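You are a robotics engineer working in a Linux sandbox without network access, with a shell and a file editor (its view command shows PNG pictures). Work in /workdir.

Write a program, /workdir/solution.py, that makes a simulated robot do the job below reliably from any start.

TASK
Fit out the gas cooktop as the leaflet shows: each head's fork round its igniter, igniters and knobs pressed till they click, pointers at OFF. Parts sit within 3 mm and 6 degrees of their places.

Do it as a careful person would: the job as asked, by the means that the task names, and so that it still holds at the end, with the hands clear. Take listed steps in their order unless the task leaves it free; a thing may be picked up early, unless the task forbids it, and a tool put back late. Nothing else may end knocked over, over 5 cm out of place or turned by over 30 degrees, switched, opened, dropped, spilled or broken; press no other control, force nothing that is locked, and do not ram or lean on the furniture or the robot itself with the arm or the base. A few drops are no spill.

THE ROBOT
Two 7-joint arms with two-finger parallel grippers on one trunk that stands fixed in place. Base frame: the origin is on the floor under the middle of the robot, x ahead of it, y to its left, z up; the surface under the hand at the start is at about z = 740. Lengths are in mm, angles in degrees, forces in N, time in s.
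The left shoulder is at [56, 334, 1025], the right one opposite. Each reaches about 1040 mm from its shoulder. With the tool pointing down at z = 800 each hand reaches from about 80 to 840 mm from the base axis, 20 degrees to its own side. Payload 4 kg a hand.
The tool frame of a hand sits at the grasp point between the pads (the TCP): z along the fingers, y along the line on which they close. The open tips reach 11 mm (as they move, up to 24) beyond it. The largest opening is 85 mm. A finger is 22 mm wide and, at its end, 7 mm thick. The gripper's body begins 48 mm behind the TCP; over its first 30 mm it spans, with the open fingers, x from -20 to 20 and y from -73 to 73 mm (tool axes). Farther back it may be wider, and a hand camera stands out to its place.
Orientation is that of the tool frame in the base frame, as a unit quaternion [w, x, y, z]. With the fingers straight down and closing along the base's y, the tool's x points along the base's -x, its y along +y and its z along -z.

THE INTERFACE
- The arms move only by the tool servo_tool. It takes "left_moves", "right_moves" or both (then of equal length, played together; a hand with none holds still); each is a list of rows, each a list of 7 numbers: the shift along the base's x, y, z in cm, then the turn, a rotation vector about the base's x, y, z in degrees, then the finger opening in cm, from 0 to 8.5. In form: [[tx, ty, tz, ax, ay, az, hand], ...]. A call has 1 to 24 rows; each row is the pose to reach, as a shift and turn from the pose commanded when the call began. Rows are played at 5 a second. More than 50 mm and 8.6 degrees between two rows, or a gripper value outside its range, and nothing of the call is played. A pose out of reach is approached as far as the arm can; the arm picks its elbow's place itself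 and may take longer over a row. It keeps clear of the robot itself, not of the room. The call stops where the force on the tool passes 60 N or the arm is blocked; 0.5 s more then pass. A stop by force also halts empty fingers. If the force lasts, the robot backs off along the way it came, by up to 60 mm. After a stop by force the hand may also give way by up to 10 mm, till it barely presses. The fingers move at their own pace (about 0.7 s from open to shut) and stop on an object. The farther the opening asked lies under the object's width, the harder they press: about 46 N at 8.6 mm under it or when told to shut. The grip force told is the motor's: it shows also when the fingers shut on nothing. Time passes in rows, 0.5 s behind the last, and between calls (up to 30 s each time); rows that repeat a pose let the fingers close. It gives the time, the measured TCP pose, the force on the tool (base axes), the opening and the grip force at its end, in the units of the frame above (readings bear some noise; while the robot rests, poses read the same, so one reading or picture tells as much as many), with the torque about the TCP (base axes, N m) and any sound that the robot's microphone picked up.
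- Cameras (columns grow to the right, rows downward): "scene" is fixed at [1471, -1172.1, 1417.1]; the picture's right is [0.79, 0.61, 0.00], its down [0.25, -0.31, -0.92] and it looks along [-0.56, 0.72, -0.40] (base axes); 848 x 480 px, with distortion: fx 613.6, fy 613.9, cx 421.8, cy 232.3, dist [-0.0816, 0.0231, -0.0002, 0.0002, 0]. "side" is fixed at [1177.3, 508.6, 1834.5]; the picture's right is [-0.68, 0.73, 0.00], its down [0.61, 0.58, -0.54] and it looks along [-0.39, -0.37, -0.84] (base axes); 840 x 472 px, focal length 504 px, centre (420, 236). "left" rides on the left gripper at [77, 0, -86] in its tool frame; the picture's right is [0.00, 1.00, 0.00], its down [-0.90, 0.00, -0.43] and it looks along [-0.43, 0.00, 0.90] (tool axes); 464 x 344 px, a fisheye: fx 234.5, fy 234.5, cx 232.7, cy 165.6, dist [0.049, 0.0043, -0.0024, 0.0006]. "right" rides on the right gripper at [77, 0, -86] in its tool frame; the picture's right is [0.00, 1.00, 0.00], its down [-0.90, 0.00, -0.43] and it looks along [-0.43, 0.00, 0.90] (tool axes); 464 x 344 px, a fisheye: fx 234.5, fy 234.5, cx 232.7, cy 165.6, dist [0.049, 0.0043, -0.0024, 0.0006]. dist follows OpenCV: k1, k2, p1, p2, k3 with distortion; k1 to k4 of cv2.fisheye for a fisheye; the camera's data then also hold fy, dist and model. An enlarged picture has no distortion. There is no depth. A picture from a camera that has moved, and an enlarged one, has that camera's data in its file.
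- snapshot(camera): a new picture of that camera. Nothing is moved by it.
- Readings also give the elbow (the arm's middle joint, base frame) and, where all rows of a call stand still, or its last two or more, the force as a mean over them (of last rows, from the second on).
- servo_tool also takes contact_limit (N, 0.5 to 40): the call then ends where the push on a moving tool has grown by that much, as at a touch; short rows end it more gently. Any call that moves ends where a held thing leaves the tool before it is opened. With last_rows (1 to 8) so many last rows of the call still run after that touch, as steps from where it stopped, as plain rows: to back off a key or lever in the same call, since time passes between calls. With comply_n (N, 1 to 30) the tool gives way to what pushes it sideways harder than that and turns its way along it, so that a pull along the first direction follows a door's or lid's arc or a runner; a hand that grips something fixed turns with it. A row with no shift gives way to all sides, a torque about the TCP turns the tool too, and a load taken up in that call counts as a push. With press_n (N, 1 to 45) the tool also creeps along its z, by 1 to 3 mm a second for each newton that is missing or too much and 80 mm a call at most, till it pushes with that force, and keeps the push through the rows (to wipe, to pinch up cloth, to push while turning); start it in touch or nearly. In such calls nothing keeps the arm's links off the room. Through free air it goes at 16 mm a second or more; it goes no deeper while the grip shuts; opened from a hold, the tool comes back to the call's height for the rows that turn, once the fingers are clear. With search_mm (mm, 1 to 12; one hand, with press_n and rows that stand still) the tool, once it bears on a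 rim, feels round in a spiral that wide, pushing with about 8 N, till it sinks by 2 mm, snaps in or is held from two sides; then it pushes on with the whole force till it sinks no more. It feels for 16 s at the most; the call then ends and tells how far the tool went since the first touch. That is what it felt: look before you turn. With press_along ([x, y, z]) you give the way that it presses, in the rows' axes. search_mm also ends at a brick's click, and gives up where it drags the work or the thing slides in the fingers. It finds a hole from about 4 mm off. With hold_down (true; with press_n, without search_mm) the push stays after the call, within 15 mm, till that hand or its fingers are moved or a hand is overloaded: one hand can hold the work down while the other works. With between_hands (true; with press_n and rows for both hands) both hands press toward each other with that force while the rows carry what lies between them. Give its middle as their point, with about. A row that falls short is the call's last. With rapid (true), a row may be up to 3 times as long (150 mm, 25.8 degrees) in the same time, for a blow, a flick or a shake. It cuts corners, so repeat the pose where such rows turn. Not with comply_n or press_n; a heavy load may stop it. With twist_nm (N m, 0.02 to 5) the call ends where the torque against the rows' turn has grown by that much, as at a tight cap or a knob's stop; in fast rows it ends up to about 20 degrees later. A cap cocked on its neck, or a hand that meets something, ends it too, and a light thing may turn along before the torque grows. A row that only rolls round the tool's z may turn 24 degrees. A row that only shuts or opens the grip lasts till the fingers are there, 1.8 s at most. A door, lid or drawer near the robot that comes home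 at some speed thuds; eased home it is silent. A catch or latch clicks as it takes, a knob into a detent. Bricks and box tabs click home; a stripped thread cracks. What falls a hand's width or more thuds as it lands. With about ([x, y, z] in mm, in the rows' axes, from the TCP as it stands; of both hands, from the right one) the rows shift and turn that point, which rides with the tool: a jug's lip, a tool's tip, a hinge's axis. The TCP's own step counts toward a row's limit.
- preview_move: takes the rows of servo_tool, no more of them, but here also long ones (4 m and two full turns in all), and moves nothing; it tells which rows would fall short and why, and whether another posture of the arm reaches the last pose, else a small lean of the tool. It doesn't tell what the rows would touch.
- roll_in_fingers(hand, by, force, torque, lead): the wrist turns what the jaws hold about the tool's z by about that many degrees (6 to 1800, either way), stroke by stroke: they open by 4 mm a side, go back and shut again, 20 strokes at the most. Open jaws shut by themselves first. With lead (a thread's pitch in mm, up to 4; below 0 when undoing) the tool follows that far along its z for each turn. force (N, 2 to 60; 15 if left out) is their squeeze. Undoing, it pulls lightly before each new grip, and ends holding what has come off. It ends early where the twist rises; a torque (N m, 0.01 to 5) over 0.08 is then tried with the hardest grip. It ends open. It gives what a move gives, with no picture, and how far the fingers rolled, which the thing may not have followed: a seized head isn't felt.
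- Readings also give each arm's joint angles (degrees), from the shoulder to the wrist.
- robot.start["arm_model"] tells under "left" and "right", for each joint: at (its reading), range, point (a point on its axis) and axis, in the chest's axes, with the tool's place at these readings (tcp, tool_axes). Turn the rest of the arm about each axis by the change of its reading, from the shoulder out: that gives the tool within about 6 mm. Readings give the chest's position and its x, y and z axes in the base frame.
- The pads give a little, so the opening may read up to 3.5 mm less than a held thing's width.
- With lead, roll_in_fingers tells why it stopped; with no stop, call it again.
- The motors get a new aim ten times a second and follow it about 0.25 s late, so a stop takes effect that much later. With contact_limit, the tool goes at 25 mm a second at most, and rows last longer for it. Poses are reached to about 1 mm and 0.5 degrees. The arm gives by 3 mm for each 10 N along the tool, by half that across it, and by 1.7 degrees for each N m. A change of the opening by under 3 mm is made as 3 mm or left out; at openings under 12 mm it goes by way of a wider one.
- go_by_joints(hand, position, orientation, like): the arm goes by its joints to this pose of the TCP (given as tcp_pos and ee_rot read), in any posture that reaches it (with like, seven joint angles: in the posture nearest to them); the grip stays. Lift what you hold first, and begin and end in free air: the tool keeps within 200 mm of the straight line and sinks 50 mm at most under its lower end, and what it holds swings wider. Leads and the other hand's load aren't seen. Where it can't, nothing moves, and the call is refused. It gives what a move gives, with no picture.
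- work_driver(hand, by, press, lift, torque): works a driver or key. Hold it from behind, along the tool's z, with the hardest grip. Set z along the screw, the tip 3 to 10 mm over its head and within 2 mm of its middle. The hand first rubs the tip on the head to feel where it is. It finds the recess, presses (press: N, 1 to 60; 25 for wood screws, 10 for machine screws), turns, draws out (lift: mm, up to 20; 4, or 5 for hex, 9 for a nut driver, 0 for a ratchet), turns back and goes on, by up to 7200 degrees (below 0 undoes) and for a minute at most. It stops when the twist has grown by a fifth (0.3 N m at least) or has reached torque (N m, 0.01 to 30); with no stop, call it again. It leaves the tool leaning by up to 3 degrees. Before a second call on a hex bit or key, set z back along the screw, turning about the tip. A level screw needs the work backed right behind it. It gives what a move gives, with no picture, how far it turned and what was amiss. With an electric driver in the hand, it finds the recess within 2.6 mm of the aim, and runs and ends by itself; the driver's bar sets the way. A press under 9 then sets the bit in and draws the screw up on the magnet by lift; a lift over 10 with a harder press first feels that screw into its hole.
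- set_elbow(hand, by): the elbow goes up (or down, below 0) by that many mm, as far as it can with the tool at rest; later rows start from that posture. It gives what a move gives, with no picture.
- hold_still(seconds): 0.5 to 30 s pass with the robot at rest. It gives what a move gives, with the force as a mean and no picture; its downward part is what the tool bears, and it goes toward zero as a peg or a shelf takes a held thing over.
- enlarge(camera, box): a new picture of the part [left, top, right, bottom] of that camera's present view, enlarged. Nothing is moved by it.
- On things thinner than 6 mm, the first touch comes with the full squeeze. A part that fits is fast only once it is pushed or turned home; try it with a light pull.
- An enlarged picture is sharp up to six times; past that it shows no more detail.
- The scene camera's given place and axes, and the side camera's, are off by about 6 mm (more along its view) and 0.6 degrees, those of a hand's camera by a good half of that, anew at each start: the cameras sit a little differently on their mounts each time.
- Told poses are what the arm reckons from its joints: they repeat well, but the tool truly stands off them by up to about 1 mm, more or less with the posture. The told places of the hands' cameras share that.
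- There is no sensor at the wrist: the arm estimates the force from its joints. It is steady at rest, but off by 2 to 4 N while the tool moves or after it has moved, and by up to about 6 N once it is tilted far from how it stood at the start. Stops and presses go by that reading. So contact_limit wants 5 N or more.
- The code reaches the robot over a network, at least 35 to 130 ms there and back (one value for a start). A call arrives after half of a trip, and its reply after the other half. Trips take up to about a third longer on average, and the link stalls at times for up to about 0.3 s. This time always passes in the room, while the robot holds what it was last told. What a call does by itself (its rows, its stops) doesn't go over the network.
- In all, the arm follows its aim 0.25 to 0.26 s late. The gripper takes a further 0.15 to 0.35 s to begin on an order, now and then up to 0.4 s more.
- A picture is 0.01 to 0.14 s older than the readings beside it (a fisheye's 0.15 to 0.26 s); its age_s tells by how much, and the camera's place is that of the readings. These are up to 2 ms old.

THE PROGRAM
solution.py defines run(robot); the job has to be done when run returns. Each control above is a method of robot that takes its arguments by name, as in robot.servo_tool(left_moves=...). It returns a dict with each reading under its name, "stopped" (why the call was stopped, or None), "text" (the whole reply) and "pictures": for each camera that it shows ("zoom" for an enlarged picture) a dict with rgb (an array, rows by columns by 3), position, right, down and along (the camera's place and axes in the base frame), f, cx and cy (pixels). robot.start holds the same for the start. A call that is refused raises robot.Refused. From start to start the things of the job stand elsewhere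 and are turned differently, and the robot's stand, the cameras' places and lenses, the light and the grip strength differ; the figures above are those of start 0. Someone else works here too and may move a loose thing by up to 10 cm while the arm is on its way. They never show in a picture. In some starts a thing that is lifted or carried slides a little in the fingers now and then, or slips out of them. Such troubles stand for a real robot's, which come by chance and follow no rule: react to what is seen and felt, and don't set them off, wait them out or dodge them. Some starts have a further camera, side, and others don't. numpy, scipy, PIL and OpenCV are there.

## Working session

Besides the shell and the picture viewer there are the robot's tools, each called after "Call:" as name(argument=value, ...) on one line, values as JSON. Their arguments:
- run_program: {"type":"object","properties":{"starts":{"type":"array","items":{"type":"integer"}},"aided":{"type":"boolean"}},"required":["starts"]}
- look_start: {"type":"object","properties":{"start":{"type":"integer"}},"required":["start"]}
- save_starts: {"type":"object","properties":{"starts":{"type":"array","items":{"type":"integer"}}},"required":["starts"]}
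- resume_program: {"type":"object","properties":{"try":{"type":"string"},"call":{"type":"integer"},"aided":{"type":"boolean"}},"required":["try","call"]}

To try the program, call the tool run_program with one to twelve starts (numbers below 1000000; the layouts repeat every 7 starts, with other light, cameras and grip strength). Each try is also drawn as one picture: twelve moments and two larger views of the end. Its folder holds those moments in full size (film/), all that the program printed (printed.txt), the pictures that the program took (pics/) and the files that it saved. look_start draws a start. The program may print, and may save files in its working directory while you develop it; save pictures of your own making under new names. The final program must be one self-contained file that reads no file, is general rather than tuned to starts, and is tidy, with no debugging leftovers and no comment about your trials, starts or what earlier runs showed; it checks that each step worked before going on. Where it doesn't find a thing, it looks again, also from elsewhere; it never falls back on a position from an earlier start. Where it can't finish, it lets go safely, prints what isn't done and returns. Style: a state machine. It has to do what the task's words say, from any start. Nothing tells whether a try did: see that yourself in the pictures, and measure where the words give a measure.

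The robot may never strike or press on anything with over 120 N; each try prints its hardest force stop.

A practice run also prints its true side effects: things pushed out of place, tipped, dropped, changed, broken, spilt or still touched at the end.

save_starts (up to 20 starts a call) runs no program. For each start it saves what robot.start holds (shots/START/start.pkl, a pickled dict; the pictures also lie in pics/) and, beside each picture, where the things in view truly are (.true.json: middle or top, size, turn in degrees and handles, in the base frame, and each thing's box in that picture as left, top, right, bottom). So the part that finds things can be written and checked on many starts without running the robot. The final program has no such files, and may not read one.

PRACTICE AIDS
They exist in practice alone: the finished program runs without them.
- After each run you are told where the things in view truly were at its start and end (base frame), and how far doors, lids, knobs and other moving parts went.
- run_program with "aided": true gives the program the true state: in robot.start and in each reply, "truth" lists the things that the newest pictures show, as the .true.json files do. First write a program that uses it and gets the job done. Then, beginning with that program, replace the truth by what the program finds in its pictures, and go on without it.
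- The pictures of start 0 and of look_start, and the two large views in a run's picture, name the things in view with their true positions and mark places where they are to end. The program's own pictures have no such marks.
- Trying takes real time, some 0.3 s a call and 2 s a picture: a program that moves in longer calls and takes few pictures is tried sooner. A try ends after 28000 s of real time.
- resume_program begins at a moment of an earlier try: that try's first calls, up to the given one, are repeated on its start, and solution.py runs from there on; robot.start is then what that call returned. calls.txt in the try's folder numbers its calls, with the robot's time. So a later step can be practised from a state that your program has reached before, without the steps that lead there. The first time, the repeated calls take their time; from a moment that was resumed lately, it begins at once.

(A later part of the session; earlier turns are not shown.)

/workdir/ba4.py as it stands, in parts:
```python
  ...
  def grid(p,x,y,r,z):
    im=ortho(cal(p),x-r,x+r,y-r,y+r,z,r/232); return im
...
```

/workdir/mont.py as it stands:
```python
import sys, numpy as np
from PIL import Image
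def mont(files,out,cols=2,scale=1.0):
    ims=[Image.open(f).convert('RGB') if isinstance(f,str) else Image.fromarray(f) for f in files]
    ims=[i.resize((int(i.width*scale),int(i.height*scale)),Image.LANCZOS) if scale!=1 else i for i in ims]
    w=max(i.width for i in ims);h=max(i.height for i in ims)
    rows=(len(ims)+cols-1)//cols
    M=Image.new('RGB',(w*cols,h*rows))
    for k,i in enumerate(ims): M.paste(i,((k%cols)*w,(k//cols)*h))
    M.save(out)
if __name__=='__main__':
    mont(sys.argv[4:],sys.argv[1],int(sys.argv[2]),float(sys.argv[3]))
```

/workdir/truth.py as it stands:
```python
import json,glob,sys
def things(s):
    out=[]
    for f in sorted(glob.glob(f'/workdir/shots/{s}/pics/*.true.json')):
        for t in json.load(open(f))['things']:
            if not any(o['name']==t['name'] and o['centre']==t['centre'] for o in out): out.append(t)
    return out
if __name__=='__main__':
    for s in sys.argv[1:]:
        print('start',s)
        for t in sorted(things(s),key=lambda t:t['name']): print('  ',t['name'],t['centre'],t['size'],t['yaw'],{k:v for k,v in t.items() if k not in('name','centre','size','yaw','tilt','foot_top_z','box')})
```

View /workdir/v/a.png

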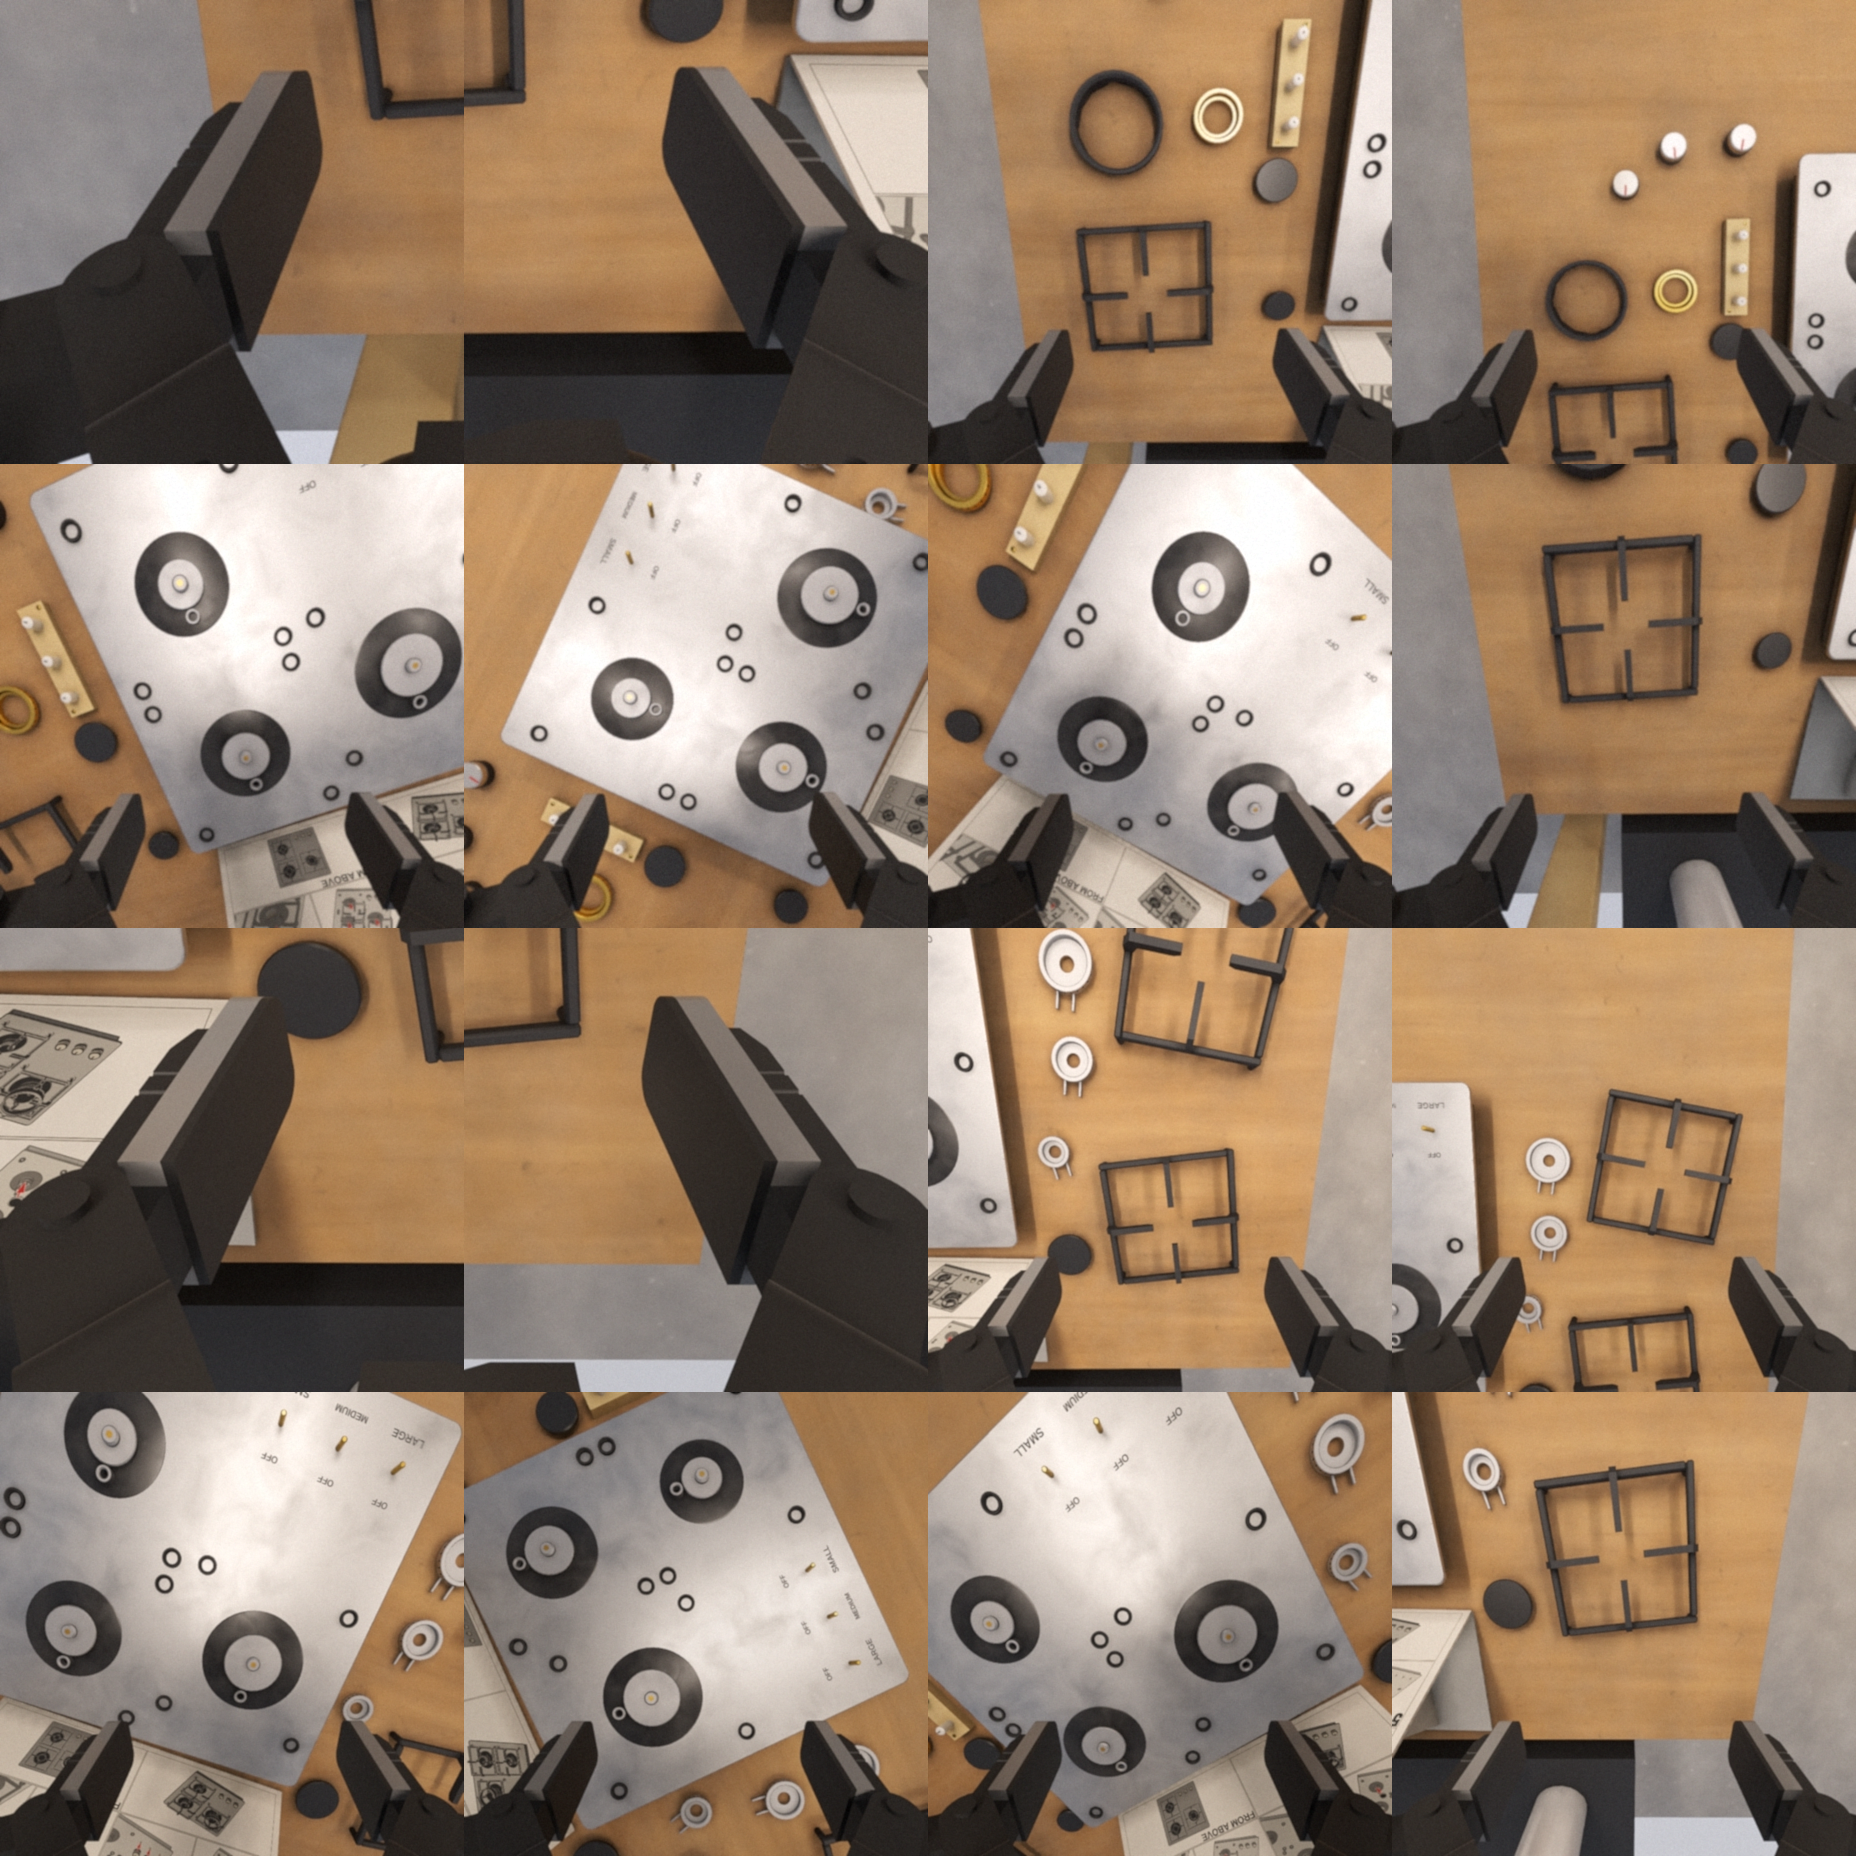

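View /workdir/v/b.png

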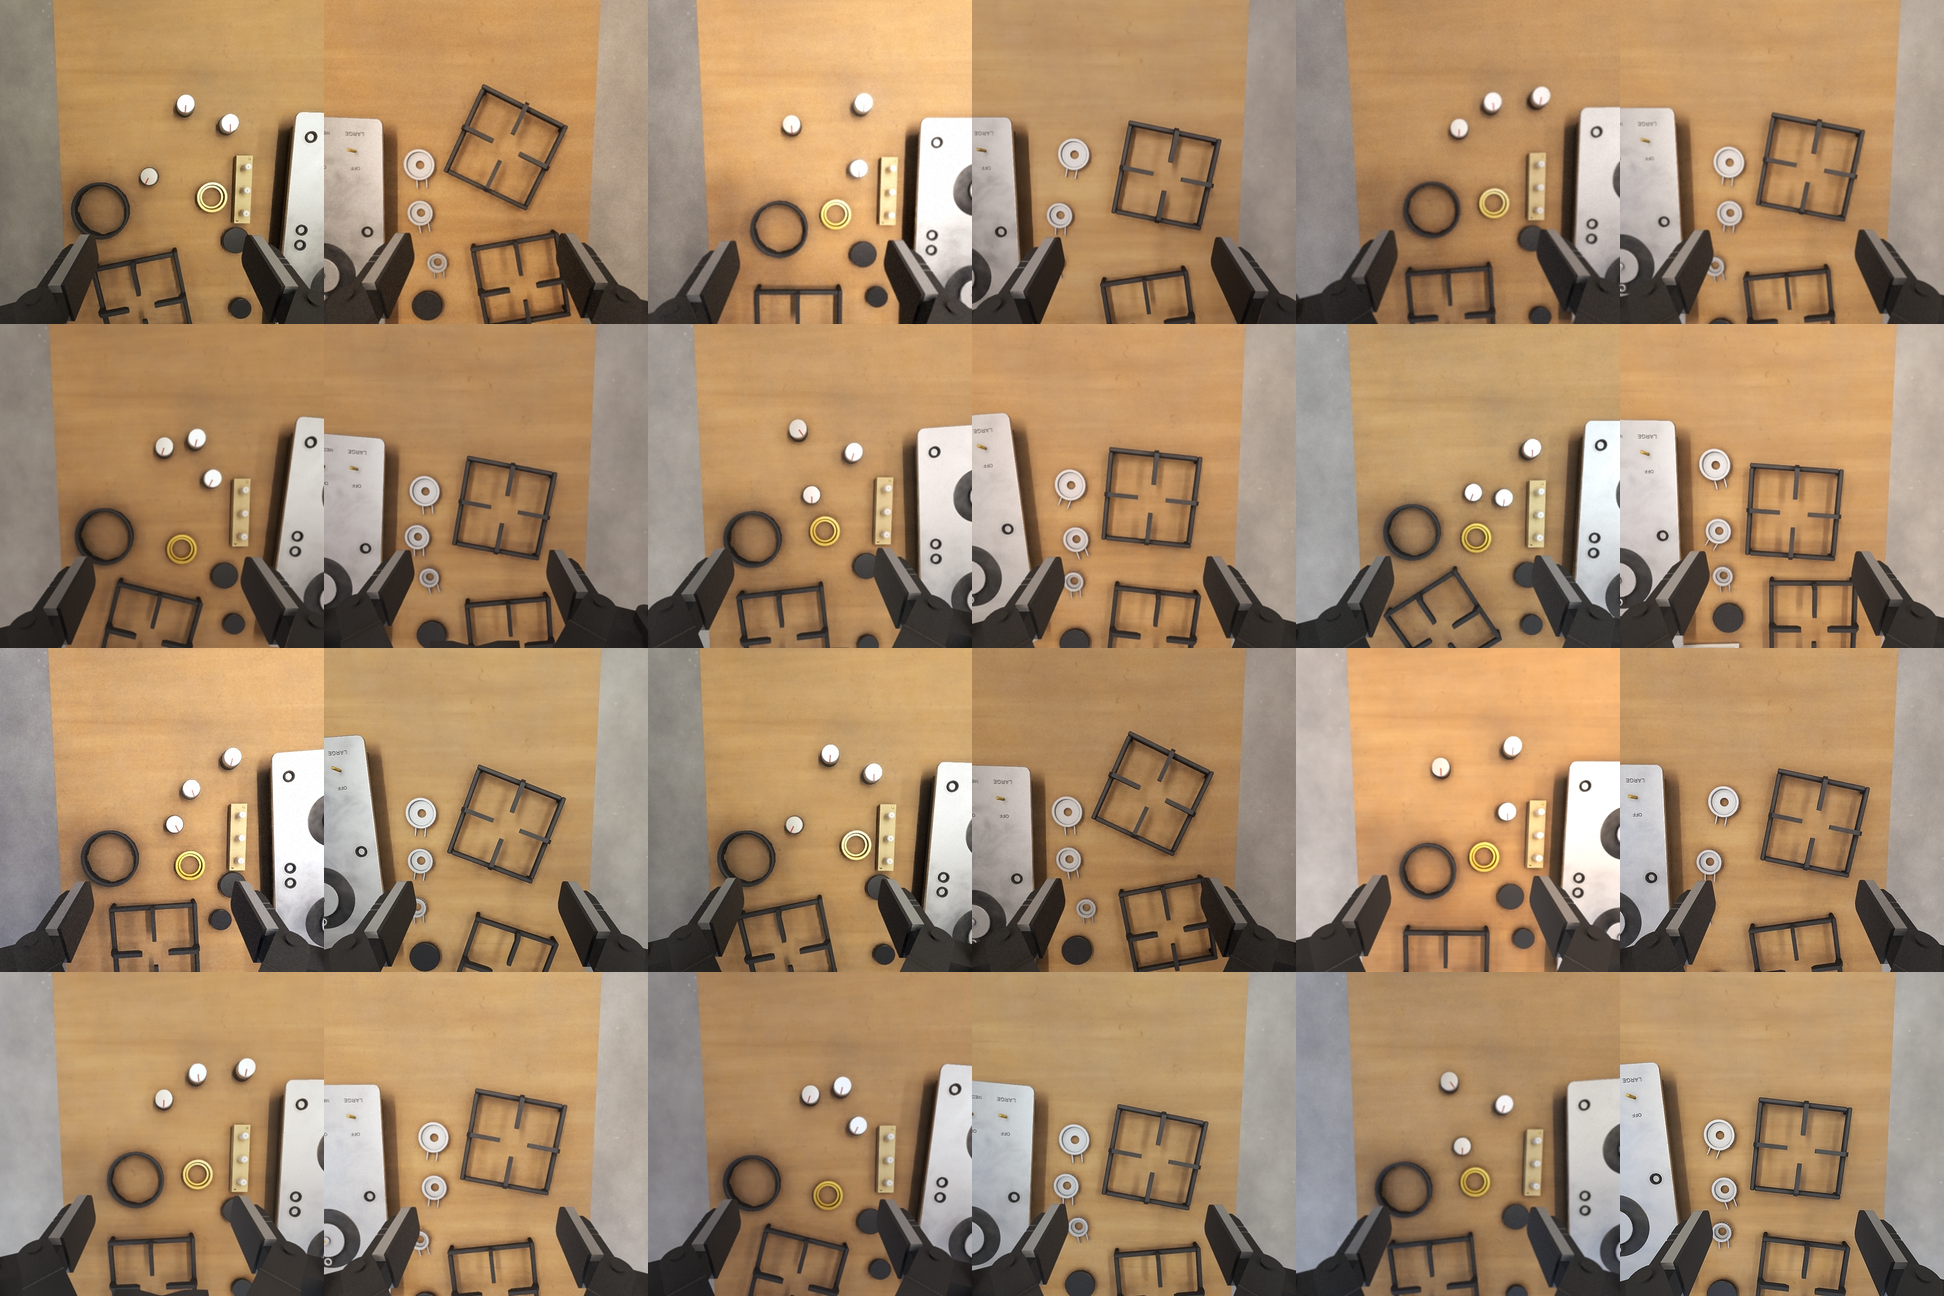

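```bash
mkdir -p /workdir/src /workdir/old && cd /workdir && mv ba*.py G*.pkl kin.py old/ 2>/dev/null; cat > src/1_geometry.py <<'EOF'
import itertools

import cv2
import numpy as np
from scipy.spatial.transform import Rotation


# ---------------------------------------------------------------- frames (mm, degrees)

def frame(position=(0, 0, 0), turn=(0, 0, 0)):
    """4x4 pose from a position and a rotation vector."""
    pose = np.eye(4)
    pose[:3, :3] = Rotation.from_rotvec(np.array(turn, float), degrees=True).as_matrix()
    pose[:3, 3] = position
    return pose


def level(x, y, z, yaw=0.0):
    return frame((x, y, z), (0, 0, yaw))


def inverse(pose):
    return np.linalg.inv(pose)


def apply(pose, points):
    """Points moved by a pose, or by each of a stack of poses."""
    turned = np.asarray(points, float) @ np.swapaxes(pose[..., :3, :3], -1, -2)
    return turned + (pose[:3, 3] if pose.ndim == 2 else pose[:, None, :3, 3])


def shifted(pose, shift):
    return frame(shift) @ pose


def raised(pose, height):
    return shifted(pose, (0, 0, height))


def turn_between(start, end):
    return Rotation.from_matrix(end[:3, :3] @ start[:3, :3].T).as_rotvec(degrees=True)


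def blend(start, end, part):
    pose = frame(turn=turn_between(start, end) * part) @ start
    pose[:3, 3] = start[:3, 3] + (end[:3, 3] - start[:3, 3]) * part
    return pose


def yaw_of(pose):
    return np.degrees(np.arctan2(pose[1, 0] - pose[0, 1], pose[0, 0] + pose[1, 1]))


def lean_of(pose):
    return np.degrees(np.arccos(np.clip(pose[2, 2], -1, 1)))


def wrap(angle, period=360.0):
    return (angle + period / 2) % period - period / 2


def apart(a, b):
    """Horizontal distance between two poses."""
    return np.linalg.norm(a[:2, 3] - b[:2, 3])


def tool_pose(position, heading, tilt):
    """Fingers down with the camera toward `heading`, the tips leaning that way by `tilt`."""
    return level(*position, heading) @ frame(turn=(0, -tilt, 0)) @ frame(turn=(180, 0, 0))


def unit(v):
    return v / np.maximum(np.linalg.norm(v, axis=-1, keepdims=True), 1e-9)


# ---------------------------------------------------------------- shapes

class Shape:
    """A body in its own frame: solids that block the view and the hand, and the edges that show."""

    def __init__(self, name, **facts):
        self.name = name
        self.rings = np.zeros((0, 6))      # x, y, inner radius, outer radius, bottom, top
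        self.boxes = np.zeros((0, 6))      # low corner, high corner
        self.edges = np.zeros((0, 10))     # point, direction, side it shows from, seen from all round
        self.__dict__.update(facts)

    def ring(self, inner, outer, bottom, top, at=(0, 0)):
        self.rings = np.vstack([self.rings, [*at, inner, outer, bottom, top]])

    def box(self, a, b):
        self.boxes = np.vstack([self.boxes, [*np.minimum(a, b), *np.maximum(a, b)]])

    def add_edges(self, points, directions, facing, outline):
        columns = [np.broadcast_to(c, (len(points), 3)) for c in (points, directions, facing)]
        self.edges = np.vstack([self.edges, np.hstack(columns + [np.full((len(points), 1), outline)])])

    def rim(self, radius, z, at=(0, 0), side=0, outline=False):
        """A level circle; side +1 or -1 if it shows only from outside or only from inside."""
        angles = np.linspace(0, 2 * np.pi, int(np.clip(radius * 2.5, 20, 72)), endpoint=False) + 0.07
        out = np.c_[np.cos(angles), np.sin(angles), 0 * angles]
        self.add_edges(out * radius + [*at, z], np.cross([0, 0, 1], out), out * side, outline)

    def line(self, a, b, step=3.0, facing=(0, 0, 0), outline=False):
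        a, b = np.array(a, float), np.array(b, float)
        count = max(2, round(np.linalg.norm(b - a) / step))
        parts = (np.arange(count)[:, None] + 0.5) / count
        self.add_edges(a + (b - a) * parts, unit(b - a), np.array(facing, float), outline)

    def fourfold(self):
        """Repeat the boxes and edges in all four quarters."""
        boxes, edges = self.boxes, self.edges
        for yaw in (90, 180, 270):
            quarter = level(0, 0, 0, yaw)
            for box in boxes:
                self.box(*apply(quarter, box.reshape(2, 3)))
            turned = apply(quarter, edges[:, :9].reshape(-1, 3)).reshape(-1, 9)
            self.edges = np.vstack([self.edges, np.c_[turned, edges[:, 9]]])

    def hides(self, points, eye, grow):
        """Which points lie behind the solids (grown by `grow`), as seen from `eye`."""
        rays = eye - points
        rays[np.abs(rays) < 1e-6] = 1e-6
        hidden = np.zeros(len(points), bool)
        if len(self.boxes):
            a = (self.boxes[:, None, :3] - grow - points) / rays
            b = (self.boxes[:, None, 3:] + grow - points) / rays
            enter, leave = np.minimum(a, b).max(2), np.maximum(a, b).min(2)
            hidden |= (np.maximum(enter, 0) < np.minimum(leave, 1)).any(0)
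        if len(self.rings):
            x, y, inner, outer, bottom, top = self.rings.T[:, :, None]
            a, b = (bottom - grow - points[:, 2]) / rays[:, 2], (top + grow - points[:, 2]) / rays[:, 2]
            enter, leave = np.maximum(np.minimum(a, b), 0), np.minimum(np.maximum(a, b), 1)
            x, y = points[:, 0] - x, points[:, 1] - y
            nearest = np.clip(-(x * rays[:, 0] + y * rays[:, 1]) / (rays[:, :2] ** 2).sum(1), enter, leave)
            radii = [np.hypot(x + t * rays[:, 0], y + t * rays[:, 1]) for t in (nearest, enter, leave)]
            solid = (radii[0] < outer + grow) & ((inner == 0) | (np.maximum(*radii[1:]) > inner - grow))
            hidden |= ((enter < leave) & solid).any(0)
        return hidden

    def gap(self, points):
        """How far points are above or beside the solids; negative inside or under one."""
        gap = np.full(len(points), np.inf)
        for box in self.boxes:
            beside = np.maximum(box[:2] - points[:, :2], points[:, :2] - box[3:5]).max(1)
            gap = np.minimum(gap, np.maximum(beside, points[:, 2] - box[5]))
        for x, y, inner, outer, _, top in self.rings:
            radius = np.hypot(points[:, 0] - x, points[:, 1] - y)
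            beside = np.maximum(radius - outer, inner - radius) if inner else radius - outer
            gap = np.minimum(gap, np.maximum(beside, points[:, 2] - top))
        return gap

    def bounds(self):
        reach = self.rings[:, 3:4]
        low = np.vstack([self.boxes[:, :3], np.c_[self.rings[:, :2] - reach, self.rings[:, 4]]])
        high = np.vstack([self.boxes[:, 3:], np.c_[self.rings[:, :2] + reach, self.rings[:, 5]]])
        return low.min(0), high.max(0)


class Thing:
    """A shape at a pose in the base frame."""

    def __init__(self, shape, pose):
        self.shape, self.pose = shape, pose

    def hides(self, points, eye, grow):
        back = inverse(self.pose)
        return self.shape.hides(apply(back, points), apply(back, eye), grow)

    def gap(self, points):
        """Like Shape.gap, but only worked out for points that are near."""
        local = apply(inverse(self.pose), points)
        low, high = self.shape.bounds()
        gap = np.maximum(np.maximum(low - local, local - high)[:, :2].max(1), local[:, 2] - high[2])
        near = gap < 25
        gap[near] = self.shape.gap(local[near])
        return gap


EOF
cat > src/2_shapes.py <<'EOF'
# Parts have their origin in the middle of their underside; +y is the fork's or the pointer's side.
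# symmetry: the turn after which a part is the same again (0 for any); grips: (x, y, width) of the
# places to take it by with the camera toward its +x; low: how near the finger tips may go to its foot.

PLATE = 44.0
BURNERS = {'large': (-105, 75, 31), 'medium': (105, 110, 26), 'small': (105, -90, 21)}   # x, y, radius
SPINDLES = [(-171, -160), (-109, -160), (-47, -160)]


def cooktop_shape():
    """Origin in the middle of the plate's top; +y is its back, where the OFF marks lie."""
    s = Shape('cooktop')
    s.box((-220, -220, -PLATE), (220, 220, 0))
    for x, y, r in BURNERS.values():
        s.ring(0, r + 3, 0, 8, (x, y))
        s.ring(0, 8, 8, 13.7, (x, y))
        s.rim(r + 30, 0, (x, y), outline=True)
        s.rim(r + 2.1, 8, (x, y))
        s.rim(6.55, 13.7, (x, y))
        socket = (x, y + r + 12)
        s.ring(4, 7.5, 0, 9.5, socket)
        s.rim(5.47, 9.5, socket)
        s.rim(7.14, 9.5, socket)
        for dx, dy in itertools.product((-86, 86), repeat=2):
            cup = (x + dx, y + dy)
            s.ring(6, 10, 0, 3, cup)
            s.rim(10.05, 0, cup, side=1)
            s.rim(10.05, 3, cup, side=-1)
    for spindle in SPINDLES:
        s.ring(0, 3, 0, 20, spindle)
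        s.rim(2, 20, spindle)
        s.rim(3, 0, spindle, side=1)
    return s


def igniter_shape():
    s = Shape('igniter', colour='white', probe=(3, 28), symmetry=0, size=6.1, height=33)
    s.ring(0, 4, 0, 7)
    s.ring(0, 6.1, 7, 27)
    s.ring(0, 1.3, 27, 33)
    s.rim(4.7, 28)
    s.rim(6.1, 26.6, outline=True)
    s.rim(6.1, 7, side=1)
    s.rim(1.3, 33)
    return s


def head_shape(size):
    r = BURNERS[size][2]
    s = Shape(size + ' head', colour='grey', probe=(r - 3, 12), symmetry=360, size=r + 17, height=12)
    s.ring(r - 6, r, 0, 12)
    s.ring(8.6, r - 6, 0, 4.5)
    s.rim(r - 0.7, 12, outline=True)
    s.rim(r - 5, 12, outline=True)
    s.rim(8.6, 4.5, outline=True)
    for side in (-1, 1):
        s.box((side * 8.1, r - 4, 3), (side * 11.1, r + 17, 8))
        for x in (8.5, 10.7):
            s.line((side * x, r + 1, 8), (side * x, r + 16, 8), step=1.5)
    return s


def flame_ring_shape():
    s = Shape('flame ring', colour='brass', probe=(28, 14), symmetry=0, size=31, height=14)
    s.ring(25, 31, 5, 14)
    s.ring(21, 24.5, 0, 7)
    s.rim(30.35, 14, outline=True)
    s.rim(25.9, 14, outline=True)
    s.rim(21.2, 7)
    return s


def cap_shape(size):
    r = BURNERS[size][2] + 2
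    s = Shape(size + ' cap', colour='dark', probe=(r / 2, 13), symmetry=0, size=r, height=13)
    s.ring(0, r, 5, 11.5)
    s.ring(0, r - 1.9, 11.5, 13)
    s.rim(r - 1.9, 13)
    s.rim(r, 11.5, outline=True)
    s.rim(r, 5, side=1)
    return s


def knob_shape():
    s = Shape('knob', colour='grey', probe=(10, 25), symmetry=360, size=19, height=25)
    s.ring(0, 19, 0, 12)
    s.ring(0, 17, 12, 25)
    s.rim(15.95, 25, outline=True)
    s.rim(19, 0, side=1)
    for x in (-1.4, 1.4):
        s.line((x, 3.5, 25), (x, 15, 25), step=1)
    return s


def grate_shape():
    s = Shape('grate', colour='dark', probe=(55, 52), symmetry=90, size=128, height=52)
    s.box((25.5, -3.75, 41), (84, 3.75, 52))
    s.box((77, -3.75, 28), (90.5, 3.75, 45))
    s.box((81.5, -90.5, 20.5), (90.5, 90.5, 30))
    s.box((82, 82, 0), (90, 90, 21))
    for side in (-1, 1):
        s.line((27, side * 3.75, 52), (81, side * 3.75, 52), step=4, outline=True)
        s.line((35, side * 3.75, 41), (72, side * 3.75, 41), step=4, facing=(0, side, 0))
        for sign in (-1, 1):
            x = 86 + sign * 4.5
            s.line((x, side * 8, 28.5), (x, side * 78, 28.5), step=6, facing=(-sign, 0, 0), outline=True)
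            s.line((x, side * 8, 21.5), (x, side * 78, 21.5), step=6, facing=(sign, 0, 0))
    s.line((25.5, -3, 52), (25.5, 3, 52), step=2)
    s.fourfold()
    return s


def wok_ring_shape():
    s = Shape('wok ring', colour='dark', probe=(53.5, 24), symmetry=90, size=58, height=24)
    inner = [(50.7, 6), (43, 27), (27, 43), (6, 50.7)]
    outer = [(57, 6.5), (48.5, 30), (30, 48.5), (6.5, 57)]
    for side, corners in ((-1, inner), (1, outer)):
        for a, b in zip(corners, corners[1:]):
            s.line((*a, 0), (*b, 0), facing=(side * (b[1] - a[1]), side * (a[0] - b[0]), 0))
        radius = corners[0][0] + side * 0.6
        s.line((radius, -5, 6), (radius, 5, 6), step=2, facing=(side, 0, 0))
    s.fourfold()
    s.ring(50, 57.5, 6, 24)
    s.rim(57.3, 24, outline=True)
    s.rim(49.8, 24, outline=True)
    return s


def rack_shape():
    s = Shape('rack', colour='brass', probe=(9, 12), symmetry=180, size=64, height=12)
    s.box((-62.5, -14, 0), (62.5, 14, 12))
    for side in (-1, 1):
        s.line((-62, side * 14, 12), (62, side * 14, 12), outline=True)
        s.line((side * 62.5, -13, 12), (side * 62.5, 13, 12), outline=True)
    return s


def leaflet_shape():
    """Origin in the middle of the lower edge; +y runs up the sheet and +z points out of its face."""
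    s = Shape('leaflet')
    s.box((-210, 0, -4), (210, 297, 0))
    s.line((-210, 0, 0), (210, 0, 0), step=12)
    for side in (-1, 1):
        s.line((side * 210, 0, 0), (side * 210, 297, 0), step=6)
    return s


def tip_reach(opening):
    """How far the finger tips stand beyond the TCP."""
    return np.sqrt(57.5 ** 2 - (opening / 2 - 5.7) ** 2) - 33


def hand_shape(opening):
    """The gripper in its tool frame; its edges are those of the pads' sides that face the camera."""
    s = Shape('hand')
    half, tip = opening / 2, tip_reach(opening)
    for side in (-1, 1):
        s.box((-11, side * half, tip - 37.5), (11, side * (half + 7), tip))
        s.box((-8, side * (half + 7), tip - 38), (8, side * (half + 13), tip - 9))
        s.box((-14, side * (half + 2), tip - 55), (14, side * (half + 26), tip - 36))
        s.box((-20, side * min(half, half / 2 + 6), -80), (20, side * (half + 32), tip - 48))
        for y in (1.2, 6.3):
            s.line((11, side * (half + y), tip - 34), (11, side * (half + y), tip - 4), step=2)
        s.line((10.5, side * (half + 2), tip - 37.3), (10.5, side * (half + 5.5), tip - 37.3), step=0.7)
        s.line((10.4, side * (half + 2), tip - 0.6), (10.4, side * (half + 5.5), tip - 0.6), step=0.7)
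        s.line((-11, side * half, tip - 34), (-11, side * half, tip - 4), step=3)
    s.box((-30, -42, -150), (30, 42, -70))
    return s


COOKTOP, RACK, LEAFLET = cooktop_shape(), rack_shape(), leaflet_shape()
IGNITER, FLAME_RING, KNOB = igniter_shape(), flame_ring_shape(), knob_shape()
GRATE, WOK_RING = grate_shape(), wok_ring_shape()
HEADS = {size: head_shape(size) for size in BURNERS}
CAPS = {size: cap_shape(size) for size in BURNERS}


EOF
cat > src/3_vision.py <<'EOF'
# ---------------------------------------------------------------- vision

def sample(image, pixels):
    """Bilinear samples at an array of pixels with two leading axes."""
    pixels = np.asarray(pixels, np.float32)
    return cv2.remap(image, pixels[..., 0], pixels[..., 1], cv2.INTER_LINEAR, borderMode=cv2.BORDER_REPLICATE)


def edge_field(lab, soft):
    """Edge directions as doubled angles, so that polarity is lost; strong edges all count alike."""
    dx = cv2.Sobel(lab, cv2.CV_32F, 1, 0, scale=1 / 8)
    dy = cv2.Sobel(lab, cv2.CV_32F, 0, 1, scale=1 / 8)
    xx, yy, xy = (dx * dx).sum(2), (dy * dy).sum(2), (dx * dy).sum(2)
    return np.dstack([xx - yy, 2 * xy]) / (xx + yy + soft ** 2)[..., None]


def doubled(normals):
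    return np.stack([normals[..., 0] ** 2 - normals[..., 1] ** 2, 2 * normals[..., 0] * normals[..., 1]], -1)


class View:
    """An enlarged picture (a pinhole image), the camera's pose and the hand that stands in its way."""

    def __init__(self, picture, camera, hand):
        self.rgb = np.asarray(picture['rgb'], np.float32) / 255
        self.lab = cv2.GaussianBlur(cv2.cvtColor(self.rgb, cv2.COLOR_RGB2Lab), (0, 0), 1.0)
        self.focal, self.centre = picture['f'], np.array([picture['cx'], picture['cy']]) - 0.5
        self.camera, self.eye, self.hand = camera, camera[:3, 3], hand

    def project(self, points):
        local = (points - self.eye) @ self.camera[:3, :3]
        return local[..., :2] / np.maximum(local[..., 2:], 1e-3) * self.focal + self.centre

    def scale(self, points):
        """Pixels per mm at these points."""
        return self.focal / np.maximum((points - self.eye) @ self.camera[:3, 2], 1)

    def normals(self, points, directions):
        along = unit(self.project(points + directions * 0.1) - self.project(points))
        return np.stack([-along[..., 1], along[..., 0]], -1)

    def shows(self, points, others=(), margin=1.0):
        pixels = self.project(points)
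        seen = ((pixels > 3) & (pixels < np.array(self.rgb.shape[1::-1]) - 4)).all(1)
        for thing in (self.hand, *others):
            if thing is not None and seen.any():
                seen[seen] = ~thing.hides(points[seen], self.eye, margin)
        return seen

    def edges(self, thing, others=()):
        """The edge points of a thing that this view shows, in the thing's frame."""
        edges = thing.shape.edges
        eye = apply(inverse(thing.pose), self.eye)
        edges = edges[((eye - edges[:, :3]) * edges[:, 6:9]).sum(1) >= 0]
        edges = edges[self.shows(apply(thing.pose, edges[:, :3]), others)]
        return edges[~thing.shape.hides(edges[:, :3], eye, -0.6)]

    def find_edges(self, pixels, normals, window):
        """Offset along each normal to the likeliest edge within `window` pixels, and its strength."""
        reach = int(np.ceil(window.max() * 2)) + 2
        steps = np.arange(-reach, reach + 1) / 2
        line = pixels[:, None] + normals[:, None] * steps[:, None]
        along = normals[:, None, ::-1] * [1, -1]
        profile = sum(sample(self.lab, line + along * k) for k in (-1.5, 0, 1.5)) / 3
        slope = np.linalg.norm(profile[:, 2:] - profile[:, :-2], axis=2)
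        before, peak, after, steps = slope[:, :-2], slope[:, 1:-1], slope[:, 2:], steps[2:-2]
        score = peak / (peak + 2) * np.exp(-(steps / window[:, None]) ** 2)
        score[(peak < before) | (peak < after) | (np.abs(steps) > window[:, None])] = 0
        best = np.arange(len(pixels)), score.argmax(1)
        bend = np.minimum(before[best] - 2 * peak[best] + after[best], -1e-6)
        offset = steps[best[1]] + np.clip((before[best] - after[best]) / bend / 4, -0.25, 0.25)
        return offset, peak[best] * (score[best] > 0)

    def colour(self, thing):
        """Median brightness and saturation on top of a part, or None if that is out of sight."""
        radius, z = thing.shape.probe
        angles = np.radians(np.arange(0, 360, 90 if thing.shape is GRATE else 30))
        points = apply(thing.pose, np.c_[radius * np.cos(angles), radius * np.sin(angles), z + 0 * angles])
        points = points[self.shows(points)]
        if not len(points):
            return None
        rgb = np.median(sample(self.rgb, self.project(points)[None])[0], axis=0)
        return rgb.max(), 1 - rgb.min() / max(rgb.max(), 0.15)


def measure(thing, views, others, window):
    """For each edge point in view: where it is, how a shift moves it across the edge in the picture,
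    how far off the edge was found (mm), the edge's strength and the size of a pixel (mm)."""
    rows = [np.zeros((0, 9))]
    for view in views:
        edges = view.edges(thing, others)
        if len(edges):
            points = apply(thing.pose, edges[:, :3])
            normals = view.normals(points, edges[:, 3:6] @ thing.pose[:3, :3].T)
            pixels, scale = view.project(points), view.scale(points)
            offset, strength = view.find_edges(pixels, normals, np.maximum(window * scale, 2))
            moves = [((view.project(points + axis * 0.1) - pixels) * normals).sum(1) * 10 for axis in np.eye(3)]
            rows.append(np.c_[points, np.transpose(moves / scale), offset / scale, strength, 1 / scale])
    return np.vstack(rows)


def fit(thing, views, sigma, others=(), axes=None, windows=(1.6, 1.0, 0.6)):
    """Pull a thing's edges onto those in the pictures and return the share of them that match.

    sigma: how well its pose is known along and about `axes` (its own place with base axes by default)."""
    axes = frame(thing.pose[:3, 3]) if axes is None else axes
    start, change = inverse(axes) @ thing.pose, np.zeros(6)
    for window in windows:
        rows = measure(thing, views, others, window)
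        if len(rows) < 8:
            return 0.0
        moves, (offset, strength, pixel) = rows[:, 3:6] @ axes[:3, :3], rows[:, 6:].T
        slopes = np.c_[moves, np.radians(np.cross(apply(inverse(axes), rows[:, :3]), moves))]
        noise = np.hypot(0.08, 0.35 * pixel)
        trust = (strength / (strength + 1.5)) ** 2 * min(1, 25 / len(rows)) / noise ** 2
        prior, step = np.asarray(sigma, float) ** -2, np.zeros(6)
        for _ in range(5):
            weight = trust / (1 + ((offset - slopes @ step) / np.maximum(window / 3, noise)) ** 2)
            normal = slopes.T @ (slopes * weight[:, None]) + np.diag(prior)
            step = np.linalg.solve(normal, slopes.T @ (weight * offset) - prior * change)
        change = change + step
        thing.pose = axes @ frame(change[:3], change[3:]) @ start
    return np.mean((strength > 0.8) & (np.abs(offset - slopes @ step) < np.hypot(0.3, 0.8 * pixel)))


def choose(thing, views, poses, blur, others=()):
    """Put the thing at that one of the poses where its edges run best along those in the pictures."""
    poses, score = np.array(poses), 0
    for view in views:
        edges = view.edges(thing, others)
        edges = edges[::1 + len(edges) // 250]
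        if len(edges):
            points = apply(poses, edges[:, :3])
            normals = view.normals(points, edges[:, 3:6] @ np.swapaxes(poses[:, :3, :3], 1, 2))
            width = blur * np.median(view.scale(points[0]))
            field = cv2.GaussianBlur(edge_field(view.lab, 1.5), (0, 0), max(width, 0.5))
            score = score + (sample(field, view.project(points)) * doubled(normals)).sum((1, 2))
    if np.any(score):
        thing.pose = poses[np.argmax(score)]


def spread(reach, step):
    return np.arange(-round(reach / step), round(reach / step) + 1) * step


def around(pose, reach, step, turn=0, turn_step=1):
    """Poses on a level grid about a pose."""
    turned = [pose @ level(0, 0, 0, yaw) for yaw in spread(turn, turn_step)]
    shifts = np.zeros((len(spread(reach, step)) ** 2, 1, 4, 4))
    shifts[:, 0, :2, 3] = list(itertools.product(spread(reach, step), repeat=2))
    return (np.array(turned) + shifts).reshape(-1, 4, 4)


class Plan:
    """The edges that some views show of a level rectangle, looked at from straight above."""

    def __init__(self, views, low, high, step):
        self.views, self.low, self.step, self.layers = views, np.array(low, float), step, {}
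        self.grid = np.dstack(np.meshgrid(np.arange(low[0], high[0], step), np.arange(low[1], high[1], step)))

    def layer(self, z):
        if z not in self.layers:
            points = np.dstack([self.grid, np.full(self.grid.shape[:2], z)])
            field, total = 0, 1e-9
            for view in self.views:
                coarse = points[::4, ::4]
                seen = view.shows(coarse.reshape(-1, 3)).reshape(coarse.shape[:2]).astype(np.float32)
                seen = cv2.resize(seen, points.shape[1::-1]) > 0.99
                weight = seen * unit(view.eye - points)[..., 2] ** 8
                shrink = self.step * np.median(view.scale(coarse))
                lab = cv2.GaussianBlur(view.lab, (0, 0), shrink / 2) if shrink > 2 else view.lab
                field = field + edge_field(sample(lab, view.project(points)), 2.5) * weight[..., None]
                total = total + weight
            self.layers[z] = (field / total[..., None]).astype(np.float32)
        return self.layers[z]

    def matches(self, shape, z, yaws, count):
        """The best `count` places for a shape that stands at height z, as (score, pose)."""
        edges = shape.edges[shape.edges[:, 9] > 0]
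        half = int(np.hypot(*edges[:, :2].T).max() / self.step) + 2
        scores = []
        for yaw in yaws:
            turn, score = level(0, 0, 0, yaw), 0
            for height in np.unique(edges[:, 2]):
                rows = edges[edges[:, 2] == height]
                cells = np.round(apply(turn, rows[:, :3])[:, :2] / self.step).astype(int) + half
                kernel = np.zeros((2 * half + 1, 2 * half + 1, 2), np.float32)
                np.add.at(kernel, (cells[:, 1], cells[:, 0]), -doubled(apply(turn, rows[:, 3:6])))
                layer = self.layer(round(z + height))
                for k in range(2):
                    score = score + cv2.filter2D(layer[..., k], -1, kernel[..., k], borderType=cv2.BORDER_CONSTANT)
            scores.append(score / len(edges))
        best, which, found = np.max(scores, 0), np.argmax(scores, 0), []
        for _ in range(count):
            row, column = np.unravel_index(best.argmax(), best.shape)
            found.append((best[row, column], level(*self.grid[row, column], z, yaws[which[row, column]])))
            cv2.circle(best, (int(column), int(row)), max(half // 2, 6), -1, -1)
        return found


EOF
cat > dev.py <<'EOF'
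import glob,pickle,sys,time
import numpy as np, cv2
exec(''.join(open(f).read() for f in sorted(glob.glob('/workdir/src/[1-3]*.py'))))
from mont import mont
from truth import things
np.set_printoptions(precision=2,suppress=True,linewidth=200)
MOUNT0=frame((77,0,-85.5)); a=np.radians(25.5); MOUNT0[:3,:3]=np.array([[0,1,0],[-np.cos(a),0,-np.sin(a)],[-np.sin(a),0,np.cos(a)]]).T
def told(p):
    R=np.array([p['right'],p['down'],p['along']],float).T; u,_,vt=np.linalg.svd(R); T=np.eye(4); T[:3,:3]=u@vt; T[:3,3]=p['position']; return T
def mk(p,mount=MOUNT0,w=None,hand=True):
    tool=told(p)@inverse(MOUNT0); v=View(p,tool@mount,Thing(hand_shape(w if w is not None else p.get('w',85)),tool) if hand else None); v.tool=tool; return v
def logs(run,s): return pickle.load(open(f'/workdir/runs/{run:03d}_start{s}/log.pkl','rb'))
def overlay(view,ths,others=(),k=2,window=.8,crop=None):
    im=cv2.resize((np.clip(view.rgb,0,1)**.8*255).astype(np.uint8),None,fx=k,fy=k,interpolation=cv2.INTER_CUBIC)
    for t in ths:
        rows=measure(t,[view],[o for o in others if o is not t],window)
        for r,uv in zip(rows,view.project(rows[:,:3])):
            ok=r[7]>.8 and abs(r[6])<np.hypot(.3,.8*r[8])
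            cv2.circle(im,tuple(np.round(((uv+.5)*k-.5)*16).astype(int)),int(16*1.0),(0,255,0) if ok else (255,0,255),-1,cv2.LINE_AA,4)
    return im
def pv(T): return np.r_[T[:3,3],yaw_of(T),lean_of(T)]
def six(T): return np.r_[T[:3,3],Rotation.from_matrix(T[:3,:3]).as_rotvec(degrees=True)]
EOF
cat > t1.py <<'EOF'
from dev import *
ims=[]
for s in (0,2):
    L=logs(7,s)
    for h in ('left','right'):
        for p in [p for p in L if p['hand']==h and p['name'] in('padL','padR')]:
            v=mk(p,hand=False); t=Thing(hand_shape(p['w']),v.tool.copy())
            if p['name']=='padL': vs=[v]
            else:
                vs.append(v); t0=time.time()
                sh=np.zeros((11**3,4,4)); sh[:,:3,3]=list(itertools.product(spread(10,2),repeat=3))
                choose(t,vs,t.pose+sh,1.2)
                q=fit(t,vs,(4,4,4,.4,.4,.4),axes=t.pose.copy(),windows=(2,1.2,.8,.5))
                print(s,h,q,six(inverse(v.tool)@t.pose),time.time()-t0)
                ims+=[overlay(x,[t],k=3)[100:1150,(400 if i==0 else 480):][:,:640] for i,x in enumerate(vs)]
mont(ims[:4],'v/a.png',4,.75)
EOF
python3 t1.py
```

```text
0 left 0.9770114942528736 [ 0.68  3.92 -4.52 -0.29 -0.12 -0.08] 0.06161046028137207
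0 right 0.9883720930232558 [ 0.7  -0.82 -2.81  0.22 -0.17  0.33] 0.06160426139831543
2 left 0.9767441860465116 [ 1.12  4.9  -0.37  0.11 -0.27 -0.39] 0.06409430503845215
2 right 0.9883720930232558 [ 2.23  0.55 -1.87 -0.1  -0.2  -0.15] 0.059233903884887695
```

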